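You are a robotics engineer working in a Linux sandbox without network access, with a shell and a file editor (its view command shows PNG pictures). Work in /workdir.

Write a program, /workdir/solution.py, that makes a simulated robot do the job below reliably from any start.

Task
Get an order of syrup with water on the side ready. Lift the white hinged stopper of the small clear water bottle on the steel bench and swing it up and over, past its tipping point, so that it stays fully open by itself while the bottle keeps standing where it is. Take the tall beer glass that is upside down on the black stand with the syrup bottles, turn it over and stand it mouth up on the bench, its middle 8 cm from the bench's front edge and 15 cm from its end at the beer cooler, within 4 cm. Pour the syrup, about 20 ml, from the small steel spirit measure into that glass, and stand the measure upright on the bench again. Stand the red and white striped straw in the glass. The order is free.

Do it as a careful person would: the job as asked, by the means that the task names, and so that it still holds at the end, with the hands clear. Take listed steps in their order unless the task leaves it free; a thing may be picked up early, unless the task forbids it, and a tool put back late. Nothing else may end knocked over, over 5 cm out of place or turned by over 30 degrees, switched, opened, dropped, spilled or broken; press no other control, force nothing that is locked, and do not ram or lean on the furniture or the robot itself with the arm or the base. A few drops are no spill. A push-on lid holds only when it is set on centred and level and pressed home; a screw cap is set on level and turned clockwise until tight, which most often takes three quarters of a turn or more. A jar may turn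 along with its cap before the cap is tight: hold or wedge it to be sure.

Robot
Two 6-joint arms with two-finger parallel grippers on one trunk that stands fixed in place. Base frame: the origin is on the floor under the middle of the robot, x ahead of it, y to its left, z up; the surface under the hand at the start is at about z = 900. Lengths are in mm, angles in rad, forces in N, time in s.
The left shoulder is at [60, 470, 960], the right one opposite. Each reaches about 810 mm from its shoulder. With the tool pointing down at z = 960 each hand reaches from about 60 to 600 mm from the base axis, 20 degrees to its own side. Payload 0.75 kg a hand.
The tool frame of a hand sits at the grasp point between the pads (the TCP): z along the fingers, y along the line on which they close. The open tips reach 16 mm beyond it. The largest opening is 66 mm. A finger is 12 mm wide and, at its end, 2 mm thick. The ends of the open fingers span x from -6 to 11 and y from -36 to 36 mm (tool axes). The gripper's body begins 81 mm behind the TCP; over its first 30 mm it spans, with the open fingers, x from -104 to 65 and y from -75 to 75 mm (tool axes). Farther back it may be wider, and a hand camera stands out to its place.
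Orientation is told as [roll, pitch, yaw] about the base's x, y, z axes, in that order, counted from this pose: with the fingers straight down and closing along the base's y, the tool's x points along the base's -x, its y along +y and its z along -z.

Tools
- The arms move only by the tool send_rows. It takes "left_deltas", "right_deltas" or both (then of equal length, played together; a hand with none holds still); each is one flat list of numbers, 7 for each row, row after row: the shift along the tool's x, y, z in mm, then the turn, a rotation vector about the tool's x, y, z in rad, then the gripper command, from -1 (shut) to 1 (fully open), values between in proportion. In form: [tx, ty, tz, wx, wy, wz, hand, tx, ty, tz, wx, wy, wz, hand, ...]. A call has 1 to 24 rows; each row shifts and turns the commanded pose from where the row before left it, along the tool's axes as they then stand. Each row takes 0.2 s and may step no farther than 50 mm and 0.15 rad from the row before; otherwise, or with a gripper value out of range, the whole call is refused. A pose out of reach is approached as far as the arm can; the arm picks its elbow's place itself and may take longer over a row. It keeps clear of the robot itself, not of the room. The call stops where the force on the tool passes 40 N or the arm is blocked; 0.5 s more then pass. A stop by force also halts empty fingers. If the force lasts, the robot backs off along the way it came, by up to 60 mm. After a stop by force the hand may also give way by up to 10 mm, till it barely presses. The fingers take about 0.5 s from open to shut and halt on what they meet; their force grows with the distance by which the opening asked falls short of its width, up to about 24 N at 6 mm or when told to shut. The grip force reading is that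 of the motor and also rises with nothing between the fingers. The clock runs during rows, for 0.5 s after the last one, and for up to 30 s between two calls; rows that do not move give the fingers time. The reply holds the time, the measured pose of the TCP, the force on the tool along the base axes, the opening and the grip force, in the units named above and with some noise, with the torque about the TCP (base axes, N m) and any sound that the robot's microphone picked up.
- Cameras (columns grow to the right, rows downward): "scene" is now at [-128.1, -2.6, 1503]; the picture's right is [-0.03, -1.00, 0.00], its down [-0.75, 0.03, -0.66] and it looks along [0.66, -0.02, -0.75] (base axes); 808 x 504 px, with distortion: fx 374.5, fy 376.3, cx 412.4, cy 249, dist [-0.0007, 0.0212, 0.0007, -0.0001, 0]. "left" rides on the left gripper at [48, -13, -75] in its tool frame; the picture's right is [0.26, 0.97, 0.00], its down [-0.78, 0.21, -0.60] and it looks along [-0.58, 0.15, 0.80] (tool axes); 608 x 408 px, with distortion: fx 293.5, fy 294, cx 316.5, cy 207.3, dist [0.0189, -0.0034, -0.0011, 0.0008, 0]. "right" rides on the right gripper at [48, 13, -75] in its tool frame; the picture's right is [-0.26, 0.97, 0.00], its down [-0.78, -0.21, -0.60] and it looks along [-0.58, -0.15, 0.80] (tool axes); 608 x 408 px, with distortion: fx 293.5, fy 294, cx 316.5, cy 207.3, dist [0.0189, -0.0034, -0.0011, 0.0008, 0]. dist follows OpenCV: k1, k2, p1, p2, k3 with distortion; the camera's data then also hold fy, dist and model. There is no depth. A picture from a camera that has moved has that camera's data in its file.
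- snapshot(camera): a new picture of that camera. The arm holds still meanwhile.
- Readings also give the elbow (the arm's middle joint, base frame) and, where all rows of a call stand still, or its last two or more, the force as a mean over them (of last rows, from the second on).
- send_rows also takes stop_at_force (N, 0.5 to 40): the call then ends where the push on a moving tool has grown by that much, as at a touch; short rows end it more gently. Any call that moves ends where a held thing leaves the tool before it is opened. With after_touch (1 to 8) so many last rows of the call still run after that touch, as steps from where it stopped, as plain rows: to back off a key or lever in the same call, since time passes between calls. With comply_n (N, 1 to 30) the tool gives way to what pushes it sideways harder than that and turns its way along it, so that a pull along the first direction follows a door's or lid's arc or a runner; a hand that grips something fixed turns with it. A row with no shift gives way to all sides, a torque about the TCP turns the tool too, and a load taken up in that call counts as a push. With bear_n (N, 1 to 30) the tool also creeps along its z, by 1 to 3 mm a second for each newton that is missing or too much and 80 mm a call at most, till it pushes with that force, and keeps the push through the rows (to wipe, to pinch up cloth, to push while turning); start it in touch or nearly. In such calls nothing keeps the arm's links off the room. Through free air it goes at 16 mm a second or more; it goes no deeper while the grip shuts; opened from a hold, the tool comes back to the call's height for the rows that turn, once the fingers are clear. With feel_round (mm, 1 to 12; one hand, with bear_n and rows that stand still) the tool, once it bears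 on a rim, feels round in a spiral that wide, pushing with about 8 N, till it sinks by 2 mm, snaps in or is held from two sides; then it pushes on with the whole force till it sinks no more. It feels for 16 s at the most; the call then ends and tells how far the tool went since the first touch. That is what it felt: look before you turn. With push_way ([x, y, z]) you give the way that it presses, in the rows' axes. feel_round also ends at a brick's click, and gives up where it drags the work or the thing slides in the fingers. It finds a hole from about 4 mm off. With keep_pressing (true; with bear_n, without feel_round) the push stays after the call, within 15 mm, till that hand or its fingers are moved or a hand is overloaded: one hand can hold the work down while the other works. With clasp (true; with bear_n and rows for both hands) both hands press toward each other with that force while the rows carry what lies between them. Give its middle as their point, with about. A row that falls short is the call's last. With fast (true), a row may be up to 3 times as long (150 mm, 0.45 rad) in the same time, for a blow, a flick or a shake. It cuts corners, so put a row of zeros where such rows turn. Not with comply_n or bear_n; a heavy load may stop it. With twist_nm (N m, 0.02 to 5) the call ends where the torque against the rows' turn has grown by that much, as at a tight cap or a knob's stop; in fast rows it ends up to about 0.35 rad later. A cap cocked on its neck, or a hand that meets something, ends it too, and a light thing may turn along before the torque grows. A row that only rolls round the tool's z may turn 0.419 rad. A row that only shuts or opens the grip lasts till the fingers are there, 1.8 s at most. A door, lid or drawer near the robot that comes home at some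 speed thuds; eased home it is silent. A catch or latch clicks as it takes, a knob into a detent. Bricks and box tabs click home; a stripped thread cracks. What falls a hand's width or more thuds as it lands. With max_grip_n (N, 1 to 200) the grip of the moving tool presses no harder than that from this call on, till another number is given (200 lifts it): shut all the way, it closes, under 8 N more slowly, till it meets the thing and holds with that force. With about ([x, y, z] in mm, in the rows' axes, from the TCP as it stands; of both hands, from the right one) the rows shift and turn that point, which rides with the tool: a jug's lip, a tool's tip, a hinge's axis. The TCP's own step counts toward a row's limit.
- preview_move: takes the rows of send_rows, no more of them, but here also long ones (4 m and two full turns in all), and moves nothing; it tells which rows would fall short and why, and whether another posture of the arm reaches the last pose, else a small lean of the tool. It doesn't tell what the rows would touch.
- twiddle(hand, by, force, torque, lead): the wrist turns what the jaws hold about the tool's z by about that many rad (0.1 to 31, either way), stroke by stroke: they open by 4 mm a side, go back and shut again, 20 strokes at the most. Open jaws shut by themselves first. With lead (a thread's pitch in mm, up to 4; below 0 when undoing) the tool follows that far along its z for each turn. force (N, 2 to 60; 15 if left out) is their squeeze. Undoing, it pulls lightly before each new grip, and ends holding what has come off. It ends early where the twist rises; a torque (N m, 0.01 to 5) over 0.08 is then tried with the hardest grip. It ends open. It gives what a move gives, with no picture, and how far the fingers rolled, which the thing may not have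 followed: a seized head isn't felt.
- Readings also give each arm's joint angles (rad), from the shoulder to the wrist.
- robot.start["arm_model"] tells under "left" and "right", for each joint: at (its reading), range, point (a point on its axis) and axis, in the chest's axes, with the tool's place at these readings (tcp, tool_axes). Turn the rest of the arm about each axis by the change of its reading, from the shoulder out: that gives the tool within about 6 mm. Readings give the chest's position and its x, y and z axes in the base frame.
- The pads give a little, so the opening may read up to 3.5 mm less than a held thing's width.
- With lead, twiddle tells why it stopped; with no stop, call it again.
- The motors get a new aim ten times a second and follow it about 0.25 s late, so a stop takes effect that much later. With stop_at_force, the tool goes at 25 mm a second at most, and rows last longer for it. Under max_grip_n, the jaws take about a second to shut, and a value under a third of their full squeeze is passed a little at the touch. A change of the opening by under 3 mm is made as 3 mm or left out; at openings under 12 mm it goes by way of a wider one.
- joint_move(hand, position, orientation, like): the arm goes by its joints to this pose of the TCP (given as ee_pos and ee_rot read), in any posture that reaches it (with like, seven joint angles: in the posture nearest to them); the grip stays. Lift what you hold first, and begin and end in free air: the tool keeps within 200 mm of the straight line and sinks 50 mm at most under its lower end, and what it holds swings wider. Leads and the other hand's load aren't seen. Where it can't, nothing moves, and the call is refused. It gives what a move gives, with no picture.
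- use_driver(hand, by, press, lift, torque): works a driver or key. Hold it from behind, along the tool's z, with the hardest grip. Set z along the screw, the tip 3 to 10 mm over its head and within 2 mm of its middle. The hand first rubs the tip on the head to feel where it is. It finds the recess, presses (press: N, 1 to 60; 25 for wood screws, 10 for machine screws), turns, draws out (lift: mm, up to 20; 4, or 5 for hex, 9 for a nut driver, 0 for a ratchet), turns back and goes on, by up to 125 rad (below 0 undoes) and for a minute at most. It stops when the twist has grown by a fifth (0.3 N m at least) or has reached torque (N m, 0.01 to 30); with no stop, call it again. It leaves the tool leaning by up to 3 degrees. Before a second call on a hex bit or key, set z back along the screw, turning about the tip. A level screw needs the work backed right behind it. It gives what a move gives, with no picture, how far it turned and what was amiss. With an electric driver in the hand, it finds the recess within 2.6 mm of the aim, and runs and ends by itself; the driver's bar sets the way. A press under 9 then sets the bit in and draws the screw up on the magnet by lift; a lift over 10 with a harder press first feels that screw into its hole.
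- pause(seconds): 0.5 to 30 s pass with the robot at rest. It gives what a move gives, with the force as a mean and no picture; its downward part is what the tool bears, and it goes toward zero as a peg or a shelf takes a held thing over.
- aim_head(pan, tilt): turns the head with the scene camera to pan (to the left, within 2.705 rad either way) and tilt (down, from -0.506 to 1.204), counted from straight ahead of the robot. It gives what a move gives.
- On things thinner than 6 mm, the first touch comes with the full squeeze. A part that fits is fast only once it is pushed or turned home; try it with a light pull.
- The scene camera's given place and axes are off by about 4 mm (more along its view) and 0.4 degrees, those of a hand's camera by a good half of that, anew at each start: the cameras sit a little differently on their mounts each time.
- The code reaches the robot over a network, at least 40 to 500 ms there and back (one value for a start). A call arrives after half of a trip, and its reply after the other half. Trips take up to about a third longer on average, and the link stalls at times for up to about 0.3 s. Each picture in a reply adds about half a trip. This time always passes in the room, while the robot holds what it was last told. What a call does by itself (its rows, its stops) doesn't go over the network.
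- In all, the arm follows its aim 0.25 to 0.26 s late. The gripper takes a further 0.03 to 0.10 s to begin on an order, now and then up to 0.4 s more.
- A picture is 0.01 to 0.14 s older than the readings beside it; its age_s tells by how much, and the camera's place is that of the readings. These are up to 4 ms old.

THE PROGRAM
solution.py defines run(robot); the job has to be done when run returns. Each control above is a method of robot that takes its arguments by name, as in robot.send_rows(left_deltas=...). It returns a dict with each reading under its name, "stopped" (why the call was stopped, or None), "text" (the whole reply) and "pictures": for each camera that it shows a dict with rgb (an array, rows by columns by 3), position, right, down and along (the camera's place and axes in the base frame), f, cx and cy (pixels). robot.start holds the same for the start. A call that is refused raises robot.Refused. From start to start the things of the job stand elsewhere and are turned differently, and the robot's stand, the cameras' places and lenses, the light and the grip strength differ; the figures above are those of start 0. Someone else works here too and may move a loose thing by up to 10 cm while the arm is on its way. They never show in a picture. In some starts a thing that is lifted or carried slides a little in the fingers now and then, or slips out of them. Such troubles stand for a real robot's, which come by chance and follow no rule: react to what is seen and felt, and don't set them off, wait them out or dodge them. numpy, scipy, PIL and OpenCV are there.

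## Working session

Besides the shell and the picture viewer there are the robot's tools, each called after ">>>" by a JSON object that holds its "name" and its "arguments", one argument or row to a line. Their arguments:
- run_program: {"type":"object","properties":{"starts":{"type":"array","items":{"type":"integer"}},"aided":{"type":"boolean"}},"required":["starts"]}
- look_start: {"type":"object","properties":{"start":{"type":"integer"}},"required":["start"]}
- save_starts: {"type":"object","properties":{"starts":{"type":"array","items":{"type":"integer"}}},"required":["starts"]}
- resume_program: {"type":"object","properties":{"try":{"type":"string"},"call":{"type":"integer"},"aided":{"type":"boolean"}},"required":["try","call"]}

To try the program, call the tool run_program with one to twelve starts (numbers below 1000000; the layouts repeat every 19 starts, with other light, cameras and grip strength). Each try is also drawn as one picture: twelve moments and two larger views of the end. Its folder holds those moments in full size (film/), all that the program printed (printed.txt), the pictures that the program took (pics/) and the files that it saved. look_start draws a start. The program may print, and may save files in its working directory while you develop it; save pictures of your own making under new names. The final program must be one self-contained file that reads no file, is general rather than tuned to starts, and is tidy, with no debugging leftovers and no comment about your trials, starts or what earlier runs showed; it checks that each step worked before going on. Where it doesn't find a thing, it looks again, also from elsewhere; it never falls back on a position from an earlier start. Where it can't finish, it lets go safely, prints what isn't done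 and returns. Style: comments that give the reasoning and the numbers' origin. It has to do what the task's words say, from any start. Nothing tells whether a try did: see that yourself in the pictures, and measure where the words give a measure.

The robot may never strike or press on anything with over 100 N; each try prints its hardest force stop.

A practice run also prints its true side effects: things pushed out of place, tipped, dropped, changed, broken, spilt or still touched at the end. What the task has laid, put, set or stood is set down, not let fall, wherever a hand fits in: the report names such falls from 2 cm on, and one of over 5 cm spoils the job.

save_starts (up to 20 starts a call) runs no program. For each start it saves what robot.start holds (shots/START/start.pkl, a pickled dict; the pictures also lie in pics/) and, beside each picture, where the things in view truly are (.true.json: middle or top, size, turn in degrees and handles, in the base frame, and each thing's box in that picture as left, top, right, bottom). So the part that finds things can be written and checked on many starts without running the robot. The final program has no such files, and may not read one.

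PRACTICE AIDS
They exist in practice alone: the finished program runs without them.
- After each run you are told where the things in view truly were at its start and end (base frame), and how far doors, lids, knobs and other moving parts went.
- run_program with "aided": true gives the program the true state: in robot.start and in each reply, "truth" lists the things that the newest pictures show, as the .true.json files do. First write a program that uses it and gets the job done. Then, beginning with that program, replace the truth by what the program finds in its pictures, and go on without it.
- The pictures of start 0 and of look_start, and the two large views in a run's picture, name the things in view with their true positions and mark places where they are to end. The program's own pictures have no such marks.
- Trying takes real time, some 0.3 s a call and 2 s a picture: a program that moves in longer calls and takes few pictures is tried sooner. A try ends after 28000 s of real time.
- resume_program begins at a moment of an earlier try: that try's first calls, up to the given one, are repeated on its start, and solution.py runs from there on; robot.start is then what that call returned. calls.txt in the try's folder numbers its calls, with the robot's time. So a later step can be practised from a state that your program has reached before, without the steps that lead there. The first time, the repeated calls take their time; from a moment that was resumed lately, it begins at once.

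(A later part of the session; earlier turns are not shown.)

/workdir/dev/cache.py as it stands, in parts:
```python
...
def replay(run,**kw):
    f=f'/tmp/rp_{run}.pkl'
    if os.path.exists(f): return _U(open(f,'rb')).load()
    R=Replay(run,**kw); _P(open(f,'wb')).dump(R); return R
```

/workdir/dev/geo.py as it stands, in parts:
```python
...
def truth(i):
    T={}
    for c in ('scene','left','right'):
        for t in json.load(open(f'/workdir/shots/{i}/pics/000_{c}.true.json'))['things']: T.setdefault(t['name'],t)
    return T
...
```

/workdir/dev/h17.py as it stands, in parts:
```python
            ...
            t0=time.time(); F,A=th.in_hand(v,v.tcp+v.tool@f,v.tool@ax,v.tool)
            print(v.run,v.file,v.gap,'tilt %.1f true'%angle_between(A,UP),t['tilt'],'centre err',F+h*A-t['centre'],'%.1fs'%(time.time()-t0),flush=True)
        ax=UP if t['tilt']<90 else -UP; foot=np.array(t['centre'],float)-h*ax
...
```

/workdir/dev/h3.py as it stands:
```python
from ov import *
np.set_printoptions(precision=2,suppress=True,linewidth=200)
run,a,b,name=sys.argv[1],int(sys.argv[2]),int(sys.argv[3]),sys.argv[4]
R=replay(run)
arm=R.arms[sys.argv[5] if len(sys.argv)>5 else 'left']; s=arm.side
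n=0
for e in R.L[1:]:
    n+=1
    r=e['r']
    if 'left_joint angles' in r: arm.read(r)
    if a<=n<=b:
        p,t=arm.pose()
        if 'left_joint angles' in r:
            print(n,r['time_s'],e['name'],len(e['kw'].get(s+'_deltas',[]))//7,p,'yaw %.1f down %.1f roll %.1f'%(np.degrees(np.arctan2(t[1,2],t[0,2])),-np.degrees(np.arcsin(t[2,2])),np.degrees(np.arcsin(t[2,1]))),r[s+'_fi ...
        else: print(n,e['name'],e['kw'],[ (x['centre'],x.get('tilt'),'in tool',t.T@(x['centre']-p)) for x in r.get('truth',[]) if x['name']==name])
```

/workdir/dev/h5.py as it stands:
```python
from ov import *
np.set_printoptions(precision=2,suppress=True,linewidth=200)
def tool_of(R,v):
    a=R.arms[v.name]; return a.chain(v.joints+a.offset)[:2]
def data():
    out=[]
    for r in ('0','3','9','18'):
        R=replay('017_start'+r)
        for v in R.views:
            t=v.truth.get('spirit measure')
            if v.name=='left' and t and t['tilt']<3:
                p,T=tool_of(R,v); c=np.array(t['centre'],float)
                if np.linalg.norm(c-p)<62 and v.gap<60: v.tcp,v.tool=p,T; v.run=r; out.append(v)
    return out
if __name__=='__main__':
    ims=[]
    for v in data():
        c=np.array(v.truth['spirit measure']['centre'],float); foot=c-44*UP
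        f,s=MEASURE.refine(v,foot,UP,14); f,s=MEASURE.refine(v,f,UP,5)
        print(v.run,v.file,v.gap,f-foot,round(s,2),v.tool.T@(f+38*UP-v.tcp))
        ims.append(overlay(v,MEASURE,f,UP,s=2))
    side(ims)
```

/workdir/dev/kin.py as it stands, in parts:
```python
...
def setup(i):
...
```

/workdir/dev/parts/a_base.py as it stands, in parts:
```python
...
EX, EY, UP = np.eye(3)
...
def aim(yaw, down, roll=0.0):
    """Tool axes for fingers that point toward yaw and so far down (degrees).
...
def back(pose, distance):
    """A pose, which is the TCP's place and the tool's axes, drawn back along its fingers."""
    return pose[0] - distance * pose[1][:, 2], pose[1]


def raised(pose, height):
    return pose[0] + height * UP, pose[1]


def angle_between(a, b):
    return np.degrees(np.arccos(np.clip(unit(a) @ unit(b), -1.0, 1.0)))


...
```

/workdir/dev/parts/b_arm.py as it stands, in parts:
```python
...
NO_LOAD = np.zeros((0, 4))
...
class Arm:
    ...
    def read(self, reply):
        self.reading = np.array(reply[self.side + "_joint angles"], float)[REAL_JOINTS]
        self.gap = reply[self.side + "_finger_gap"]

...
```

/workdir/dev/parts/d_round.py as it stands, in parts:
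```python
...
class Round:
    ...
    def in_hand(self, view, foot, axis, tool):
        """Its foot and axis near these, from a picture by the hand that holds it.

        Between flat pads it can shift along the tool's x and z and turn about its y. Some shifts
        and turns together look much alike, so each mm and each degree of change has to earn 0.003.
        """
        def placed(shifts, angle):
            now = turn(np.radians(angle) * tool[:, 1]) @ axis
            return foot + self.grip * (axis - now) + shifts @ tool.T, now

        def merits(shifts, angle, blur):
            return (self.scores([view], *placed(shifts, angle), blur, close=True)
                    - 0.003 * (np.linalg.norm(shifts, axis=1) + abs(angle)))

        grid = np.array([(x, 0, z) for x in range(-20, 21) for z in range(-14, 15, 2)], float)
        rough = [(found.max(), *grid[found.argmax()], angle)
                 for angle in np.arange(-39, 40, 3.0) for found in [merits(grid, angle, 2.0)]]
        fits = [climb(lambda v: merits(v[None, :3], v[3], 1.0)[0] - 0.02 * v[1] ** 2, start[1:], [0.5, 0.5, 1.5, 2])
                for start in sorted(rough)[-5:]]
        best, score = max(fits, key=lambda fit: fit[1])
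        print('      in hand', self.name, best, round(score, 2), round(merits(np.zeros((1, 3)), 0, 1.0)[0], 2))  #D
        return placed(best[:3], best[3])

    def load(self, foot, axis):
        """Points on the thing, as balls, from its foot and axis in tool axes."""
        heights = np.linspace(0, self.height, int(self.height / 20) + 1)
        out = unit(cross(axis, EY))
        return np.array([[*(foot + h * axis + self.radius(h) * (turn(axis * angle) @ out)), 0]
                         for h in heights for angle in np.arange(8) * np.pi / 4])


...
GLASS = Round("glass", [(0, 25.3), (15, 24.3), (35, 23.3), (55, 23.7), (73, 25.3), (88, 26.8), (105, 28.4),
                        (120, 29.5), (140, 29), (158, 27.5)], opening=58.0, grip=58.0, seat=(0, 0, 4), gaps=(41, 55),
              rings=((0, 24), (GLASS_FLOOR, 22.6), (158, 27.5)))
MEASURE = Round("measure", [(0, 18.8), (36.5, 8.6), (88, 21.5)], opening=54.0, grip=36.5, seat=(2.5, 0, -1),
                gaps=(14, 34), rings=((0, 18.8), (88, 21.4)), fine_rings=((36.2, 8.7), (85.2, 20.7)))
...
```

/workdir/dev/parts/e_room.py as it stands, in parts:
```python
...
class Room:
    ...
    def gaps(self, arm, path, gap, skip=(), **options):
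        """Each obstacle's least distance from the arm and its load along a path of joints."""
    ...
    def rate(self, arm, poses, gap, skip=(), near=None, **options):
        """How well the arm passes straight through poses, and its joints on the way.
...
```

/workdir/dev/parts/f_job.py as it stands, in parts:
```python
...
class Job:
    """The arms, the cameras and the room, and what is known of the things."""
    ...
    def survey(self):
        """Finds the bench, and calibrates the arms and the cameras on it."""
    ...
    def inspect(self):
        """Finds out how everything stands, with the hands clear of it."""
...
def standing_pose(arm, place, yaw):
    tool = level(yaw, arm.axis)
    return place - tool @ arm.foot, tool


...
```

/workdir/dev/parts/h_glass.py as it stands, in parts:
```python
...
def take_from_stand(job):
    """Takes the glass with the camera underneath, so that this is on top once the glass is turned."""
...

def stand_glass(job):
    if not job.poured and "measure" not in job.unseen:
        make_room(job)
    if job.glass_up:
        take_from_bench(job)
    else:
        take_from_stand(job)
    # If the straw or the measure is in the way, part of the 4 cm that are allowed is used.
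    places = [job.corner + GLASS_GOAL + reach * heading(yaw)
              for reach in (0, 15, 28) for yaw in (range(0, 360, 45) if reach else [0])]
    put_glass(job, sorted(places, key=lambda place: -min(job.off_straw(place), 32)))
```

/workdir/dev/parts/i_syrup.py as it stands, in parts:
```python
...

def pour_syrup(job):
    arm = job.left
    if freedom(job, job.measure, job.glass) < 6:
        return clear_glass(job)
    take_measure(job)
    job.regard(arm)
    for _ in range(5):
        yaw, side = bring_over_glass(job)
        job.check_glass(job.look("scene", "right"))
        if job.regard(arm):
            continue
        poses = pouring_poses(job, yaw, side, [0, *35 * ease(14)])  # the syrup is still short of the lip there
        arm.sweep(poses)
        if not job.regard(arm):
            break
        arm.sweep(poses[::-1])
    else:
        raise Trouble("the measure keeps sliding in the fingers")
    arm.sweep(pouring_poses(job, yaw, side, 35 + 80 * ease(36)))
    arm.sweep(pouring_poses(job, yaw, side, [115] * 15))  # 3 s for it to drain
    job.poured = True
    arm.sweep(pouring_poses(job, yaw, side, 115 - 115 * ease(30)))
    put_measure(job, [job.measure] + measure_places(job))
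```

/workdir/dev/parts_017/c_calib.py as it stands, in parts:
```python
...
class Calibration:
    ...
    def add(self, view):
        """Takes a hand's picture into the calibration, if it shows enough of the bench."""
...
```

```bash
cd /workdir/dev; cat kin.py k1.py; cat off.py; cat ov.py | head -40; python3 h3.py 019_start105 158 170 'paper straw' right | grep -v match | cut -c1-200;  python3 h3.py 019_start105 200 212 'paper straw' right | grep -v match | cut -c1-200
```

```text
# offline kinematic stand-in: finders are replaced by the truth of a small world
import glob,pickle,sys,time,traceback
src=''.join(open(f).read() for f in sorted(glob.glob('/workdir/dev/parts/*.py')))
exec(compile(src,'solution','exec'))
from geo import start,truth
np.set_printoptions(precision=2,suppress=True,linewidth=200)
SAG[:]=0; PLAY[:]=0
def corner_of(i):
    bx,by,_=truth(i%19)['steel work bench']['top']; return np.array([bx-360,by+750,900.])
def _save(job): pass
def _Log(r): return r
class Kin:
    Refused=RuntimeError
    def __init__(s,i):
        s.start=start(i); s.T=truth(i); s.A={k:Arm(s,k) for k in('left','right')}; s.q={k:a.reading.copy() for k,a in s.A.items()}
        s.gap={k:66. for k in s.A}; s.t=0; s.calls=0; s.held={}; s.hook=None; s.full=False; s.worst={}; s.pics=0; s.tag=''; s.last=s.reply()
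    def reply(s):
        r={'stopped':None,'time_s':s.t}
        for k in s.A: r[k+'_joint angles']=np.insert(s.q[k],2,0); r[k+'_finger_gap']=s.gap[k]; r[k+'_force']=[0,0,0]
        s.calls+=1; s.t+=0.9; s.last=r; return r
    def aim_head(s,**k): return s.reply()
    def pause(s,seconds): s.t+=seconds; return s.reply()
    def carry(s,k):
        p,t=s.A[k].pose(s.q[k])
        if k in s.held:
            th,f,a=s.held[k]; s.W[th.name]=p+t@f,t@a
            if th is MEASURE and (t@a)[2]<0: s.W['poured']=np.linalg.norm((p+t@(f+88*a)-s.W['glass'][0])[:2])<35
        if k=='right' and s.gap[k]==0:
            d=p-s.W['hinge']
            if np.linalg.norm(d)<60: s.W['opening']=min(125,max(s.W['opening'],np.degrees(np.arctan2(-d[0],d[2]))+20))
        if s.hook: s.hook(s,k,p,t)
    def lowest(s,k,p,t):
        low=(p+np.vstack([finger_points(s.gap[k],1),finger_points(s.gap[k],-1)])@t.T)
        if k in s.held:
            th,f,a=s.held[k]; low=np.vstack([low,p+th.load(f,a)[:,:3]@t.T])
        return low[:,2].min()
    def send_rows(s,left_deltas=None,right_deltas=None,**o):
        k='left' if left_deltas else 'right'; a=s.A[k]; p,t=a.pose(s.cmd.get(k,s.q[k]))
        rows=np.reshape(left_deltas or right_deltas,(-1,7)); assert len(rows)<=24
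        for r in rows:
            assert np.linalg.norm(r[:3])<=50 and np.linalg.norm(r[3:6])<=.15
            p=p+t@r[:3]; t=t@turn(r[3:6]); q=a.solve(p,t,s.q[k]); assert q is not None; s.cmd[k]=q; s.t+=.2
            up=max(0,TOP-s.lowest(k,p,t)); s.q[k]=a.solve(p+up*UP,t,q) if up else q
            if r[6]>-1:
                s.gap[k]=(r[6]+1)*33
                if k in s.held:
                    th=s.held.pop(k)[0]; f,ax=s.W[th.name]; print('      [released %s at'%th.name,f-s.C,'tilt %.0f]'%angle_between(ax,UP))
                    if th is not STRAW: s.W[th.name]=(np.r_[f[:2],TOP],UP) if ax[2]>0 else (np.r_[f[:2],TOP+th.height],-UP)
            elif k not in s.held and s.gap[k]>0 and s.gap[k]!=45:
                s.gap[k]=45 if np.linalg.norm(p-s.W['hinge']+22*UP)<10 else 0
                for th,w in ((GLASS,47),(MEASURE,23),(STRAW,5)):
                    f,ax=s.W[th.name]
                    if th is STRAW and ax@t[:,0]<0: f,ax=f+197*ax,-ax
                    if np.linalg.norm(f+th.grip*ax-p-t@th.seat)<10: s.held[k]=th,t.T@(f-p),t.T@ax; s.gap[k]=w
            s.carry(k)
        return s.reply()
    def joint_move(s,hand,position,orientation,like):
        s.cmd[hand]=s.q[hand]=np.delete(like,2); s.t+=1.2; s.carry(hand); return s.reply()
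    def snapshot(s,camera):
        p=dict(s.start['pictures'][camera]); s.t+=.5; s.calls+=1; s.pics+=1
        if not s.full: p['rgb']=p['rgb'][::8,::8].copy()
        if camera!='scene':
            a=s.A[camera]; c,t=a.pose(s.q[camera]); p['position']=c+t@a.mount_place; p['right'],p['down'],p['along']=(t@a.mount_axes).T
        return {'pictures':{camera:p}}
def setup(i):
    rob=Kin(i); T=rob.T; C=rob.C=corner_of(i); G=globals(); rob.cmd={}
    way=heading(T['paper straw']['yaw'])
    W=rob.W=dict(measure=(np.r_[T['spirit measure']['centre'][:2],900.],UP),glass=(np.r_[T['tall beer glass']['centre'][:2],1058.],-UP),
       straw=(np.array(T['paper straw']['centre'],float)-98.5*way,way),hinge=np.array(T['swing stopper']['pivot'],float),opening=0.,poured=False)
    G['find_corner']=lambda v:C
    G['find_hinge']=lambda v,c,a=UP:(W['hinge'],.7); G['find_swing']=lambda v,h:-EX; G['find_stopper']=lambda *a:(W['opening'],W['hinge'],.7)
    for th in (GLASS,MEASURE):
        th.find=lambda v,f,a=UP,n=th.name:(W[n][0],.7 if W[n][1]@a>.9 and np.linalg.norm(f-W[n][0],axis=1).min()<6 else .1)
        th.spot=lambda v,f,a,n=th.name:W[n][0]
        th.in_hand=lambda *a,n=th.name:W[n]
    def lying(v,c):
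        f,a=W['straw']
        if abs(a[2])<.1 and abs(f[2]-903)<5: return f+98.5*a,a.copy(),.9
        return f,EX,.2
    G['find_lying_straw']=lying
    G['find_held_straw']=lambda *a:(*W['straw'],.9)
    G['find_standing_straw']=lambda v,g:(g,UP,.9 if W['straw'][1][2]>.8 and np.linalg.norm(W['straw'][0]-g)<40 else .1)
    G['syrup_shade']=lambda v,g:float(W['poured'])
    Calibration.add=lambda s,v:True; Calibration.count=lambda s,n:6
    def take(s,th,f,a,force=200.,old=TAKE):
        old(s,th,f,a,force)
        if th is STRAW: rob.held[s.side]=(th,s.foot,s.axis)
    Arm.take=take
    return rob
TAKE=Arm.take
def slide(rob,k,shift,angle):
    th,f,a=rob.held[k]; g=f+th.grip*a; a=turn(np.radians(angle)*EY)@a; rob.held[k]=th,g+shift-th.grip*a,a; print('      [slid]',th.name,a)
from kin import *
for i in map(int,sys.argv[1:]):
    rob=setup(i); print('== start',i,rob.C,rob.W['measure'][0]-rob.C); t=time.time()
    run(rob); print('time',round(rob.t),'calls',rob.calls,'pics',rob.pics,'cpu',round(time.time()-t),flush=True)
# offline harness
import glob,pickle,sys,time
src=''.join(open(f).read() for f in sorted(glob.glob('/workdir/dev/parts/*.py')))
exec(compile(src,'solution','exec'))
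from geo import start,truth,loadpic,crop
from PIL import Image
np.set_printoptions(precision=2,suppress=True,linewidth=200)
class Fake:
    Refused=RuntimeError
    def __init__(s,i): s.start=start(i)
def corner_of(i):
    bx,by,_=truth(i%19)['steel work bench']['top']; return np.array([bx-360,by+750,900.])
from cache import *
def overlay(v,shape,foot,axis,box=None,s=2,gamma=0.8,stretch=False):
    pts,tan,shown=shape.outline(foot[None],axis,v.place,3.0,True)
    uv=v.pixels(pts[0][shown[0]])
    if box is None:
        lo=np.clip(uv.min(0)-25,0,None).astype(int); hi=np.minimum(uv.max(0)+25,v.grey.shape[::-1]).astype(int); box=(*lo,*hi)
    x0,y0,x1,y1=box
    im=cv2.resize(v.rgb[y0:y1,x0:x1],None,fx=s,fy=s,interpolation=cv2.INTER_CUBIC).astype(float)
    if stretch:
        lo,hi=np.percentile(im,[5,97]); im=np.clip((im-lo)/(hi-lo),0,1)*255
    im=(255*(im/255.)**gamma).astype(np.uint8)
    for u in uv: cv2.circle(im,tuple(np.rint((u-[x0,y0]+.5)*s-.5).astype(int).tolist()),1,(0,255,0),-1)
    cv2.putText(im,getattr(v,'file',''),(4,12),0,.4,(255,255,0),1)
    return im
def side(ims,out='/workdir/pics/a.png',maxw=1900):
    rows=[[]]; w=0
    for im in ims:
        if w+im.shape[1]>maxw and rows[-1]: rows.append([]); w=0
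        rows[-1].append(im); w+=im.shape[1]
    H=sum(max(i.shape[0] for i in r) for r in rows); W=max(sum(i.shape[1] for i in r) for r in rows)
    o=np.zeros((H,W,3),np.uint8); y=0
    for r in rows:
        x=0
        for i in r: o[y:y+i.shape[0],x:x+i.shape[1]]=i; x+=i.shape[1]
        y+=max(i.shape[0] for i in r)
    Image.fromarray(o).save(out)
def byfile(R,n): return [v for v in R.views if v.file.startswith(n)][0]
158 342.8 send_rows 4 [276.76 -59.99 926.15] yaw -82.8 down 75.1 roll 0.2 30.0 0.2 [1.3, 4.1, 6.7] None
159 344.4 send_rows 5 [276.17 -60.72 916.57] yaw -83.6 down 74.8 roll -0.0 30.0 0.6 [6.0, 13.7, 15.9] None
160 345.6 send_rows 3 [276.34 -60.35 917.11] yaw -83.1 down 75.0 roll 0.1 30.3 0.3 [7.3, 12.7, 17.1] None
161 346.5 send_rows 2 [275.75 -60.67 916.56] yaw -83.7 down 75.0 roll -0.1 30.0 0.5 [5.8, 12.9, 14.8] None
162 352.9 send_rows 5 [275.35 -60.6  916.39] yaw -84.0 down 75.1 roll -0.1 24.6 4.9 [3.3, 8.6, 12.1] None
163 354.8 send_rows 0 [275.17 -61.   916.81] yaw -84.0 down 75.1 roll -0.1 18.9 4.5 [-1.3, -2.3, 9.7] None
164 356.1 send_rows 0 [274.78 -60.74 916.48] yaw -84.2 down 75.0 roll -0.2 5.1 11.3 [-2.8, -3.9, 7.2] None
165 358.1 send_rows 4 [275.07 -61.07 916.58] yaw -83.9 down 74.9 roll -0.1 54.6 0.0 [1.0, 0.8, 0.0] None
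166 360.9 send_rows 11 [274.8  -43.5  984.56] yaw -84.2 down 75.1 roll -0.1 54.6 0.0 [-10.0, -22.8, -6.8] None
167 363.4 send_rows 4 [274.56 -43.98 983.74] yaw -84.7 down 74.8 roll -0.2 65.7 0.0 [-2.2, -2.8, -2.1] None
168 368.8 send_rows 24 [ 262.39 -138.57 1123.89] yaw 70.7 down 58.8 roll 14.7 65.7 0.0 [7.2, 11.8, 7.8] None
169 371.1 send_rows 9 [ 252.8  -167.54 1143.57] yaw 68.2 down 48.3 roll 0.3 65.7 0.0 [7.4, 9.8, 8.5] None
170 snapshot {'camera': 'scene'} [([285.0, -140.0, 903.0], 23, 'in tool', array([131.95, -20.87, 204.5 ]))]
200 428.0 send_rows 8 [ 374.94 -242.6   931.5 ] yaw 96.2 down 75.0 roll 0.0 29.7 0.1 [3.0, 0.8, 7.3] None
201 429.0 send_rows 2 [ 372.76 -241.74  927.68] yaw 96.1 down 75.2 roll -0.0 29.7 0.0 [10.4, 4.1, 0.8] None
202 429.9 send_rows 2 [ 373.52 -242.48  931.31] yaw 97.3 down 75.2 roll 0.3 29.7 0.1 [1.6, 0.9, -7.8] None
203 431.1 send_rows 3 [ 373.8  -243.44  925.39] yaw 94.6 down 74.8 roll -0.4 29.7 0.0 [-0.2, 0.5, 4.7] None
204 432.7 send_rows 5 [ 375.54 -243.46  916.62] yaw 95.5 down 75.2 roll -0.1 29.7 0.5 [7.1, 0.3, 14.3] None
205 433.9 send_rows 3 [ 375.57 -243.64  916.33] yaw 94.6 down 75.2 roll -0.3 30.3 2.2 [6.3, 0.2, 19.8] None
206 434.8 send_rows 2 [ 375.57 -243.64  916.33] yaw 94.6 down 75.2 roll -0.3 30.0 1.5 [2.6, -2.5, 13.7] None
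207 441.2 send_rows 5 [ 373.86 -243.55  916.47] yaw 95.6 down 75.2 roll -0.1 26.7 4.7 [-1.3, -4.0, 13.5] None
208 443.1 send_rows 0 [ 373.26 -243.37  916.44] yaw 96.1 down 75.3 roll 0.1 22.2 5.5 [-3.8, -5.6, 13.5] None
209 445.0 send_rows 0 [ 373.26 -243.37  916.44] yaw 96.1 down 75.3 roll 0.1 17.1 4.9 [-3.3, -2.5, 11.3] None
210 447.0 send_rows 4 [ 373.26 -243.37  916.44] yaw 96.1 down 75.3 roll 0.1 56.7 0.0 [1.3, 1.3, 2.4] None
211 449.8 send_rows 11 [ 375.5  -261.01  982.75] yaw 95.5 down 75.2 roll -0.1 56.7 0.1 [1.0, 2.1, -9.7] None
212 452.0 send_rows 4 [ 375.5  -261.01  982.75] yaw 95.5 down 75.2 roll -0.1 65.7 0.1 [1.8, -0.1, 1.6] None
```

```bash
cd /workdir/dev; cat > k3.py <<'EOF'
# feasibility of standing a slid glass
from kin import *
import io,contextlib
for i in (0,3,8,9):
    rob=setup(i); job=Job(rob)
    with contextlib.redirect_stdout(io.StringIO()):
        job.survey(); job.inspect(); take_from_stand(job)
    arm=job.left; room=job.room; print('C',job.corner,'joints',arm.joints)
    for g in (58,40,25,5):
      for pitch in (-12,4,20):
        ax=aim(0,pitch,180).T@UP; arm.foot=np.array([0,0,4.])-g*ax; arm.axis=ax; arm.load=GLASS.load(arm.foot,ax)
        out=[]
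        for x in (80,52,34):
            best=None
            for drop in (0,8,16,24,32):
                for yaw in range(-45,46,15):
                    pose=raised(standing_pose(arm,job.corner+[x,-150,0],yaw),drop)
                    merit,path=room.rate(arm,[arm.pose(),raised(pose,30),pose],47,('bench',),arm.joints)
                    if path and merit>0 and room.gaps(arm,path[-1:],66,load=NO_LOAD)['bench']>3:
                        if best is None or merit>best[0]: best=(round(merit),drop,yaw)
                if best: break
            out.append(best)
        print(g,pitch,out,flush=True)
EOF
python3 k3.py
```

```text
C [260. 240. 900.] joints [ 1.59 -0.06  2.19 -1.47  1.74 -1.01]
58 -12 [None, (23, 0, 0), (9, 0, 30)]
58 4 [(28, 0, 0), (27, 0, 45), (18, 0, 45)]
58 20 [(30, 0, -30), (30, 0, -45), (30, 0, -45)]
40 -12 [None, (17, 0, 0), (1, 0, 0)]
40 4 [(21, 0, 0), (1, 0, 30), (2, 0, 45)]
40 20 [(30, 0, -30), (30, 0, -45), (30, 0, -45)]
25 -12 [None, (18, 16, 0), (1, 8, 0)]
25 4 [(21, 8, 0), (1, 8, 30), (2, 8, 45)]
25 20 [(30, 0, -30), (29, 0, 45), (21, 0, -45)]
5 -12 [None, None, (1, 32, 0)]
5 4 [(21, 32, 0), (1, 32, 30), (2, 32, 45)]
5 20 [(28, 16, 30), (26, 16, -45), (2, 8, 0)]
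C [310. 340. 900.] joints [ 1.35 -0.38  2.5  -1.59  1.53 -1.03]
58 -12 [None, (30, 0, -15), (30, 0, -30)]
58 4 [(30, 0, -15), (30, 0, -30), (30, 0, -30)]
58 20 [(30, 0, -30), (30, 0, -30), (30, 0, -30)]
40 -12 [None, (18, 0, 0), (18, 0, -15)]
40 4 [(30, 0, -15), (30, 0, -30), (30, 0, -30)]
40 20 [(30, 0, -30), (30, 0, -30), (30, 0, -30)]
25 -12 [None, (19, 16, 0), (11, 8, 0)]
25 4 [(30, 8, -15), (30, 8, -30), (25, 0, 0)]
25 20 [(30, 0, -30), (30, 0, -30), (30, 0, -30)]
5 -12 [None, None, (7, 24, 0)]
5 4 [(30, 32, -15), (30, 24, 0), (25, 16, 0)]
5 20 [(30, 16, -30), (30, 16, -30), (18, 8, 0)]
C [310. 290. 900.] joints [ 1.4  -0.21  2.35 -1.57  1.57 -1.01]
58 -12 [None, (30, 0, -15), (30, 0, -30)]
58 4 [(30, 0, -15), (30, 0, -30), (30, 0, -45)]
58 20 [(30, 0, -30), (30, 0, -45), (30, 0, -45)]
40 -12 [None, (18, 0, 0), (18, 0, -15)]
40 4 [(30, 0, -15), (30, 0, -30), (30, 0, -45)]
40 20 [(30, 0, -30), (30, 0, -45), (30, 0, -45)]
25 -12 [None, (19, 16, 0), (11, 8, 0)]
25 4 [(30, 8, -15), (30, 8, -30), (25, 0, 0)]
25 20 [(30, 0, -30), (30, 0, -30), (30, 0, -45)]
5 -12 [None, None, (7, 24, 0)]
5 4 [(30, 32, -15), (30, 24, 0), (25, 16, 0)]
5 20 [(30, 16, -30), (30, 16, -30), (18, 8, 0)]
C [310. 290. 900.] joints [ 1.4  -0.21  2.35 -1.57  1.57 -1.01]
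58 -12 [None, (30, 0, -15), (30, 0, -30)]
58 4 [(30, 0, -15), (30, 0, -30), (30, 0, -45)]
58 20 [(30, 0, -30), (30, 0, -45), (30, 0, -45)]
40 -12 [None, (18, 0, 0), (18, 0, -15)]
40 4 [(30, 0, -15), (30, 0, -30), (30, 0, -45)]
40 20 [(30, 0, -30), (30, 0, -30), (30, 0, -45)]
25 -12 [None, (19, 16, 0), (11, 8, 0)]
25 4 [(30, 8, -15), (30, 8, -30), (25, 0, 0)]
25 20 [(30, 0, -30), (30, 0, -30), (30, 0, -45)]
5 -12 [None, None, (7, 24, 0)]
5 4 [(30, 32, -15), (30, 24, 0), (25, 16, 0)]
5 20 [(30, 16, -30), (30, 16, -30), (18, 8, 0)]
```

```bash
cd /workdir/dev; cat > k4.py <<'EOF'
from kin import *
import io,contextlib
seen=set()
for i in range(19):
    rob=setup(i)
    if tuple(rob.C) in seen: continue
    seen.add(tuple(rob.C)); job=Job(rob)
    with contextlib.redirect_stdout(io.StringIO()):
        job.survey(); job.inspect()
    arm=job.left; room=job.room; print(i,'C',job.corner,job.glass-job.corner)
    for g,op in ((58,58),(66,60),(72,61)):
      out=[]
      for pitch in (-4,-10,-14):
        GLASS.grip=g; best=(-99,)
        for yaw in range(10,76,5):
            grasp=GLASS.grasp(job.glass,-UP,aim(yaw,pitch))
            merit,path=room.rate(arm,[back(grasp,90),grasp,raised(grasp,25),raised(back(grasp,110),50)],op,('glass',))
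            if merit>best[0]:
                gp=room.gaps(arm,path,op,('glass',)); two=sorted(gp,key=gp.get)[:3]
                best=(round(merit,1),yaw,[(n[:6],round(gp[n])) for n in two])
        out.append(best)
      print('  ',g,*out,flush=True)
EOF
python3 k4.py
```

```text
0 C [260. 240. 900.] [278. 161. 158.]
   58 (np.float64(7.4), 60, [('syrup ', 7), ('cooler', 9), ('bench', 22)]) (np.float64(5.5), 55, [('bench', 6), ('cooler', 7), ('syrup ', 7)]) (np.float64(1.1), 20, [('cooler', 1), ('drip t', 9), ('syrup ', 15)])
   66 (np.float64(6.5), 60, [('syrup ', 6), ('cooler', 9), ('bench', 14)]) (np.float64(1.0), 55, [('bench', 1), ('syrup ', 6), ('cooler', 6)]) (np.float64(0.2), 20, [('cooler', 0), ('stand', 9), ('drip t', 9)])
   72 (np.float64(6.0), 60, [('syrup ', 6), ('bench', 8), ('cooler', 8)]) (np.float64(-0.1), 25, [('cooler', 0), ('stand', 8), ('bench', 12)]) (np.float64(-0.3), 20, [('cooler', 0), ('stand', 3), ('drip t', 9)])
1 C [260. 290. 900.] [278. 161. 158.]
   58 (np.float64(7.1), 55, [('syrup ', 7), ('cooler', 7), ('bench', 22)]) (np.float64(5.5), 55, [('bench', 6), ('cooler', 7), ('syrup ', 7)]) (np.float64(1.1), 20, [('cooler', 1), ('drip t', 9), ('syrup ', 15)])
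   66 (np.float64(6.2), 55, [('syrup ', 6), ('cooler', 7), ('bench', 14)]) (np.float64(1.1), 35, [('bench', 1), ('cooler', 1), ('syrup ', 9)]) (np.float64(0.2), 20, [('cooler', 0), ('stand', 9), ('drip t', 9)])
   72 (np.float64(5.7), 55, [('syrup ', 6), ('cooler', 6), ('bench', 8)]) (np.float64(-0.1), 25, [('cooler', 0), ('stand', 8), ('bench', 12)]) (np.float64(-0.3), 20, [('cooler', 0), ('stand', 3), ('drip t', 9)])
2 C [260. 340. 900.] [278. 161. 158.]
   58 (np.float64(7.1), 55, [('syrup ', 7), ('cooler', 7), ('measur', 14)]) (np.float64(5.5), 55, [('bench', 6), ('cooler', 7), ('syrup ', 7)]) (np.float64(1.1), 20, [('cooler', 1), ('drip t', 9), ('syrup ', 15)])
   66 (np.float64(6.2), 55, [('syrup ', 6), ('cooler', 7), ('bench', 14)]) (np.float64(1.0), 55, [('bench', 1), ('syrup ', 6), ('cooler', 6)]) (np.float64(0.1), 25, [('cooler', 0), ('bench', 6), ('stand', 8)])
   72 (np.float64(5.7), 55, [('syrup ', 6), ('cooler', 6), ('bench', 8)]) (np.float64(-0.1), 25, [('cooler', 0), ('stand', 8), ('bench', 12)]) (np.float64(-0.3), 25, [('cooler', 0), ('stand', 2), ('bench', 3)])
3 C [310. 340. 900.] [278. 161. 158.]
   58 (np.float64(7.4), 60, [('syrup ', 7), ('cooler', 9), ('measur', 13)]) (np.float64(5.5), 55, [('bench', 6), ('cooler', 7), ('syrup ', 7)]) (np.float64(1.1), 20, [('cooler', 1), ('drip t', 9), ('syrup ', 15)])
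   66 (np.float64(6.5), 60, [('syrup ', 6), ('cooler', 9), ('measur', 10)]) (np.float64(1.2), 35, [('cooler', 1), ('bench', 1), ('syrup ', 9)]) (np.float64(0.2), 20, [('cooler', 0), ('stand', 9), ('drip t', 9)])
   72 (np.float64(5.7), 55, [('syrup ', 6), ('measur', 6), ('cooler', 6)]) (np.float64(-0.1), 25, [('cooler', 0), ('stand', 8), ('bench', 12)]) (np.float64(-0.3), 20, [('cooler', 0), ('stand', 3), ('drip t', 9)])
8 C [310. 290. 900.] [278. 161. 158.]
   58 (np.float64(7.4), 60, [('syrup ', 7), ('cooler', 9), ('bench', 22)]) (np.float64(5.5), 55, [('bench', 6), ('cooler', 7), ('syrup ', 7)]) (np.float64(1.1), 20, [('cooler', 1), ('drip t', 9), ('syrup ', 15)])
   66 (np.float64(6.5), 60, [('syrup ', 6), ('cooler', 9), ('bench', 14)]) (np.float64(1.0), 35, [('bench', 1), ('cooler', 1), ('syrup ', 9)]) (np.float64(0.2), 20, [('cooler', 0), ('stand', 9), ('drip t', 9)])
   72 (np.float64(6.0), 60, [('syrup ', 6), ('bench', 8), ('cooler', 8)]) (np.float64(-0.1), 25, [('cooler', 0), ('stand', 8), ('bench', 12)]) (np.float64(-0.3), 20, [('cooler', 0), ('stand', 3), ('drip t', 9)])
11 C [360. 290. 900.] [278. 161. 158.]
   58 (np.float64(7.1), 55, [('syrup ', 7), ('cooler', 7), ('bench', 22)]) (np.float64(5.5), 55, [('bench', 6), ('cooler', 7), ('syrup ', 7)]) (np.float64(1.1), 20, [('cooler', 1), ('drip t', 9), ('syrup ', 15)])
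   66 (np.float64(6.5), 60, [('syrup ', 6), ('measur', 7), ('cooler', 9)]) (np.float64(1.2), 40, [('bench', 1), ('cooler', 2), ('syrup ', 8)]) (np.float64(0.2), 20, [('cooler', 0), ('stand', 9), ('drip t', 9)])
   72 (np.float64(6.0), 60, [('syrup ', 6), ('measur', 7), ('bench', 8)]) (np.float64(-0.1), 25, [('cooler', 0), ('stand', 8), ('bench', 12)]) (np.float64(-0.3), 20, [('cooler', 0), ('stand', 3), ('drip t', 9)])
```

```bash
cd /workdir/dev; cat h16.py cache.py | head -60; python3 - <<'EOF'
import re
p='parts/d_round.py'; s=open(p).read()
s=s.replace('''        Between flat pads it can shift along the tool's x and z and turn about its y. Some shifts
        and turns together look much alike, so each mm and each degree of change has to earn 0.003.
''','''        Between flat pads it can shift along the tool's x and z and turn about its y. Small shifts
        and turns together look much alike, so each of the first 30 mm or degrees has to earn 0.003.
''')
s=s.replace('''                    - 0.003 * (np.linalg.norm(shifts, axis=1) + abs(angle)))

        grid = np.array([(x, 0, z) for x in range(-20, 21) for z in range(-14, 15, 2)], float)
''','''                    - 0.003 * np.minimum(np.linalg.norm(shifts, axis=1) + abs(angle), 30))

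        grid = np.array([(x, 0, z) for x in np.arange(-self.grip, self.grip, 1.2) for z in range(-14, 15, 2)])
''')
open(p,'w').write(s)
EOF
cat > h18.py <<'EOF'
from ov import *
np.set_printoptions(precision=2,suppress=True,linewidth=200)
for run in sys.argv[1:]:
  R=replay(run); arm=R.arms['left']
  for v in R.views:
    if v.name!='left' or v.tag not in('stand_glass','pour_syrup'): continue
    tcp,tool=arm.pose(v.joints+arm.offset)
    for th,nm,h in ((MEASURE,'spirit measure',44),(GLASS,'tall beer glass',79)):
        t=v.truth.get(nm)
        if not t or not th.gaps[0]<v.gap<th.gaps[1]-1.5: continue
        if th is MEASURE: ax=aim(0,33).T@UP; f=th.seat-th.grip*ax
        else: ax=aim(0,-4).T@-UP; f=th.seat-58*ax
        t0=time.time(); F,A=th.in_hand(v,tcp+tool@f,tool@ax,tool)
        print(v.file,v.gap,'tilt %.1f true'%angle_between(A,UP),t['tilt'],'centre err',F+h*A-t['centre'],'%.1fs'%(time.time()-t0),flush=True)
EOF
python3 h18.py 019_start0 019_start104 019_start106 | grep -v match | paste - - | cut -c1-200
```

```text
from h5 import *
def held_data():
    out=[]
    for r in ('017_start0','017_start3','017_start9','017_start18','018_start0'):
        R=replay(r) if r[:3]=='017' else Replay(r,calibrate=False,base=replay('017_start0'))
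        for v in R.views:
            if v.name=='left': v.tcp,v.tool=tool_of(R,v); v.run=r; out.append(v)
    return out
if __name__=='__main__':
  D=held_data(); rng=np.random.default_rng(0); last=None
  for v in D:
    for th,nm,h in ((MEASURE,'spirit measure',44),(GLASS,'tall beer glass',79)):
        t=v.truth.get(nm)
        if not t: continue
        ax=UP if t['tilt']<90 else -UP; foot=np.array(t['centre'],float)-h*ax
        loc=v.tool.T@(foot+th.grip*ax-v.tcp)
        if v.gap>50 and 35<loc[2]<100 and np.hypot(*loc[:2])<20 and t['tilt'] in (0,1,179,180):
            f,s=th.refine(v,foot,ax); f,s=th.refine(v,f,ax); res=[]
            for k in range(4):
                a=th.refine(v,f+rng.uniform(-6,6,3),ax); res.append('%.1f'%np.linalg.norm(a[0]-f))
            bad=[]
            for d in (15,20,25,30,40,60,90):
                r=[th.refine(v,f+d*heading(y),ax) for y in range(0,360,60)]
                bad.append(max([b for a,b in r if np.linalg.norm(a-f)>5],default=0))
            print(v.run,v.file,th.name,'true %.2f'%s,v.tool.T@(f+th.grip*ax-v.tcp),'z %.1f'%f[2],res,'false',np.array(bad),flush=True)
# caches replays: views with calibrated cameras
from rp import *
import rp
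class _P(pickle.Pickler):
    def persistent_id(s,o):
        if isinstance(o,Rob): return 'rob'
        if isinstance(o,type) and o.__name__ in ('View','Arm','Calibration','Eyes','Room','Replay') : return o.__name__
class _U(pickle.Unpickler):
    def persistent_load(s,n): return Rob() if n=='rob' else globals()[n]
def replay(run,**kw):
    f=f'/tmp/rp_{run}.pkl'
    if os.path.exists(f): return _U(open(f,'rb')).load()
    R=Replay(run,**kw); _P(open(f,'wb')).dump(R); return R
      in hand measure [-1.72  0.48  0.68  3.29] 0.32 -0.02	102_left.png 22.5 tilt 3.7 true 0 centre err [ 2.24 -3.04  0.89] 1.9s
      in hand measure [ 1.57 -0.68  2.17 -2.6 ] 0.25 0.07	105_left.png 20.4 tilt 5.9 true 1 centre err [ 3.35 -2.93 -0.57] 1.6s
      in hand measure [ 1.46  0.03 -1.06  4.65] 0.29 0.11	114_left.png 20.2 tilt 0.7 true 0 centre err [ 2.86 -2.11  1.12] 1.7s
      in hand glass [ 22.67   0.     4.25 -12.28] 0.4 0.09	139_left.png 46.2 tilt 8.5 true 9 centre err [1.39 0.1  0.86] 2.3s
      in hand glass [44.32 -0.03  1.27 18.11] 0.28 -0.03	213_left.png 47.2 tilt 22.2 true 7 centre err [ -2.28   2.42 -14.91] 2.4s
      in hand glass [52.11  0.58  8.83  4.77] 0.24 0.03	215_left.png 47.2 tilt 21.1 true 23 centre err [ 4.71  3.39 -9.05] 2.7s
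      in hand glass [51.62  0.67  9.22  5.31] 0.24 0.03	216_left.png 47.2 tilt 20.6 true 23 centre err [ 4.83  2.89 -9.28] 2.5s
      in hand measure [-0.39  0.13  0.96  1.14] 0.48 0.33	101_left.png 21.8 tilt 0.9 true 1 centre err [-7.25  4.68 -1.34] 1.4s
      in hand measure [ 7.22  0.25  3.39 10.99] 0.25 -0.15	105_left.png 23.1 tilt 9.8 true 13 centre err [-7.25  3.36 -0.28] 1.4s
      in hand measure [ 6.88  0.07  3.87 10.05] 0.23 -0.14	107_left.png 23.1 tilt 8.5 true 12 centre err [-6.7   3.05  0.42] 1.5s
      in hand measure [6.51 0.28 3.98 9.83] 0.26 -0.07	115_left.png 22.9 tilt 1.7 true 2 centre err [-6.13  3.61 -0.26] 1.5s
      in hand glass [ 5.95 -0.15 -2.32 -0.05] 0.5 0.45	141_left.png 46.6 tilt 4.0 true 4 centre err [-9.63  1.83  0.96] 2.4s
      in hand glass [0.89 0.59 1.65 3.59] 0.46 0.18	144_left.png 46.4 tilt 3.5 true 4 centre err [-5.06  1.39 -8.37] 2.1s
      in hand glass [2.02 0.73 2.68 1.66] 0.46 0.18	146_left.png 46.4 tilt 0.8 true 3 centre err [-4.01  0.96 -7.11] 2.1s
      in hand glass [1.9  0.71 2.69 0.32] 0.49 0.22	155_left.png 46.4 tilt 1.0 true 1 centre err [-3.62  1.04 -7.18] 2.2s
      in hand measure [-0.83  0.11  2.27  1.19] 0.47 0.23	176_left.png 21.8 tilt 1.5 true 1 centre err [-6.69  5.23  0.  ] 1.4s
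      in hand measure [-0.85  0.1   2.22  1.32] 0.39 0.21	181_left.png 21.8 tilt 0.3 true 1 centre err [-7.37  4.62 -0.09] 1.5s
      in hand measure [-0.72  0.    2.4   0.  ] 0.41 0.15	183_left.png 21.8 tilt 33.6 true 34 centre err [-8.82  4.44  0.12] 1.5s
      in hand measure [-0.63  0.1   2.2   1.12] 0.4 0.23	190_left.png 21.4 tilt 1.0 true 0 centre err [-7.09  4.81  0.2 ] 1.4s
      in hand measure [-0.61  0.09  2.29  0.79] 0.42 0.23	193_left.png 21.4 tilt 0.5 true 1 centre err [-7.22  5.26 -0.51] 1.4s
      in hand measure [-0.53  0.06  2.46  1.82] 0.4 0.26	201_left.png 21.4 tilt 0.7 true 0 centre err [-7.07  5.12 -0.44] 1.4s
      in hand glass [-4.01 -0.37  1.98  0.53] 0.45 0.31	111_left.png 48.0 tilt 4.7 true 4 centre err [ 0.66  0.9  -2.04] 2.2s
      in hand glass [-4.17 -0.41  2.12  0.62] 0.44 0.32	113_left.png 48.0 tilt 0.4 true 0 centre err [ 0.24  1.24 -2.33] 2.2s
      in hand glass [-5.02 -0.08  2.57  0.38] 0.31 0.27	121_left.png 48.0 tilt 0.3 true 0 centre err [ 1.16  0.54 -3.01] 2.4s
      in hand measure [-1.36 -0.26 -0.32  1.83] 0.31 0.09	142_left.png 21.2 tilt 1.9 true 1 centre err [ 0.4   1.09 -0.49] 1.6s
      in hand measure [-1.48  0.08  0.75  6.46] 0.26 0.06	149_left.png 21.2 tilt 8.3 true 3 centre err [ 1.59 -0.79 -0.27] 1.5s
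      in hand measure [-1.34 -0.03 -0.51  2.53] 0.27 0.08	154_left.png 21.2 tilt 0.8 true 3 centre err [ 1.06  0.49 -0.05] 1.5s
      in hand measure [-1.   -0.21 -0.04  0.51] 0.25 0.09	156_left.png 21.2 tilt 33.3 true 33 centre err [ 0.99  0.5  -0.12] 1.4s
      in hand measure [-0.94  0.1  -1.27 -0.48] 0.28 0.1	163_left.png 20.8 tilt 3.2 true 2 centre err [0.91 1.99 0.73] 1.4s
      in hand measure [-0.96 -0.16 -0.51  2.11] 0.31 0.11	167_left.png 20.6 tilt 0.4 true 2 centre err [0.24 0.85 0.15] 1.4s
      in hand measure [-0.9   0.09  0.03  2.99] 0.27 0.03	174_left.png 20.4 tilt 0.7 true 0 centre err [ 0.85  0.73 -0.92] 1.3s
```

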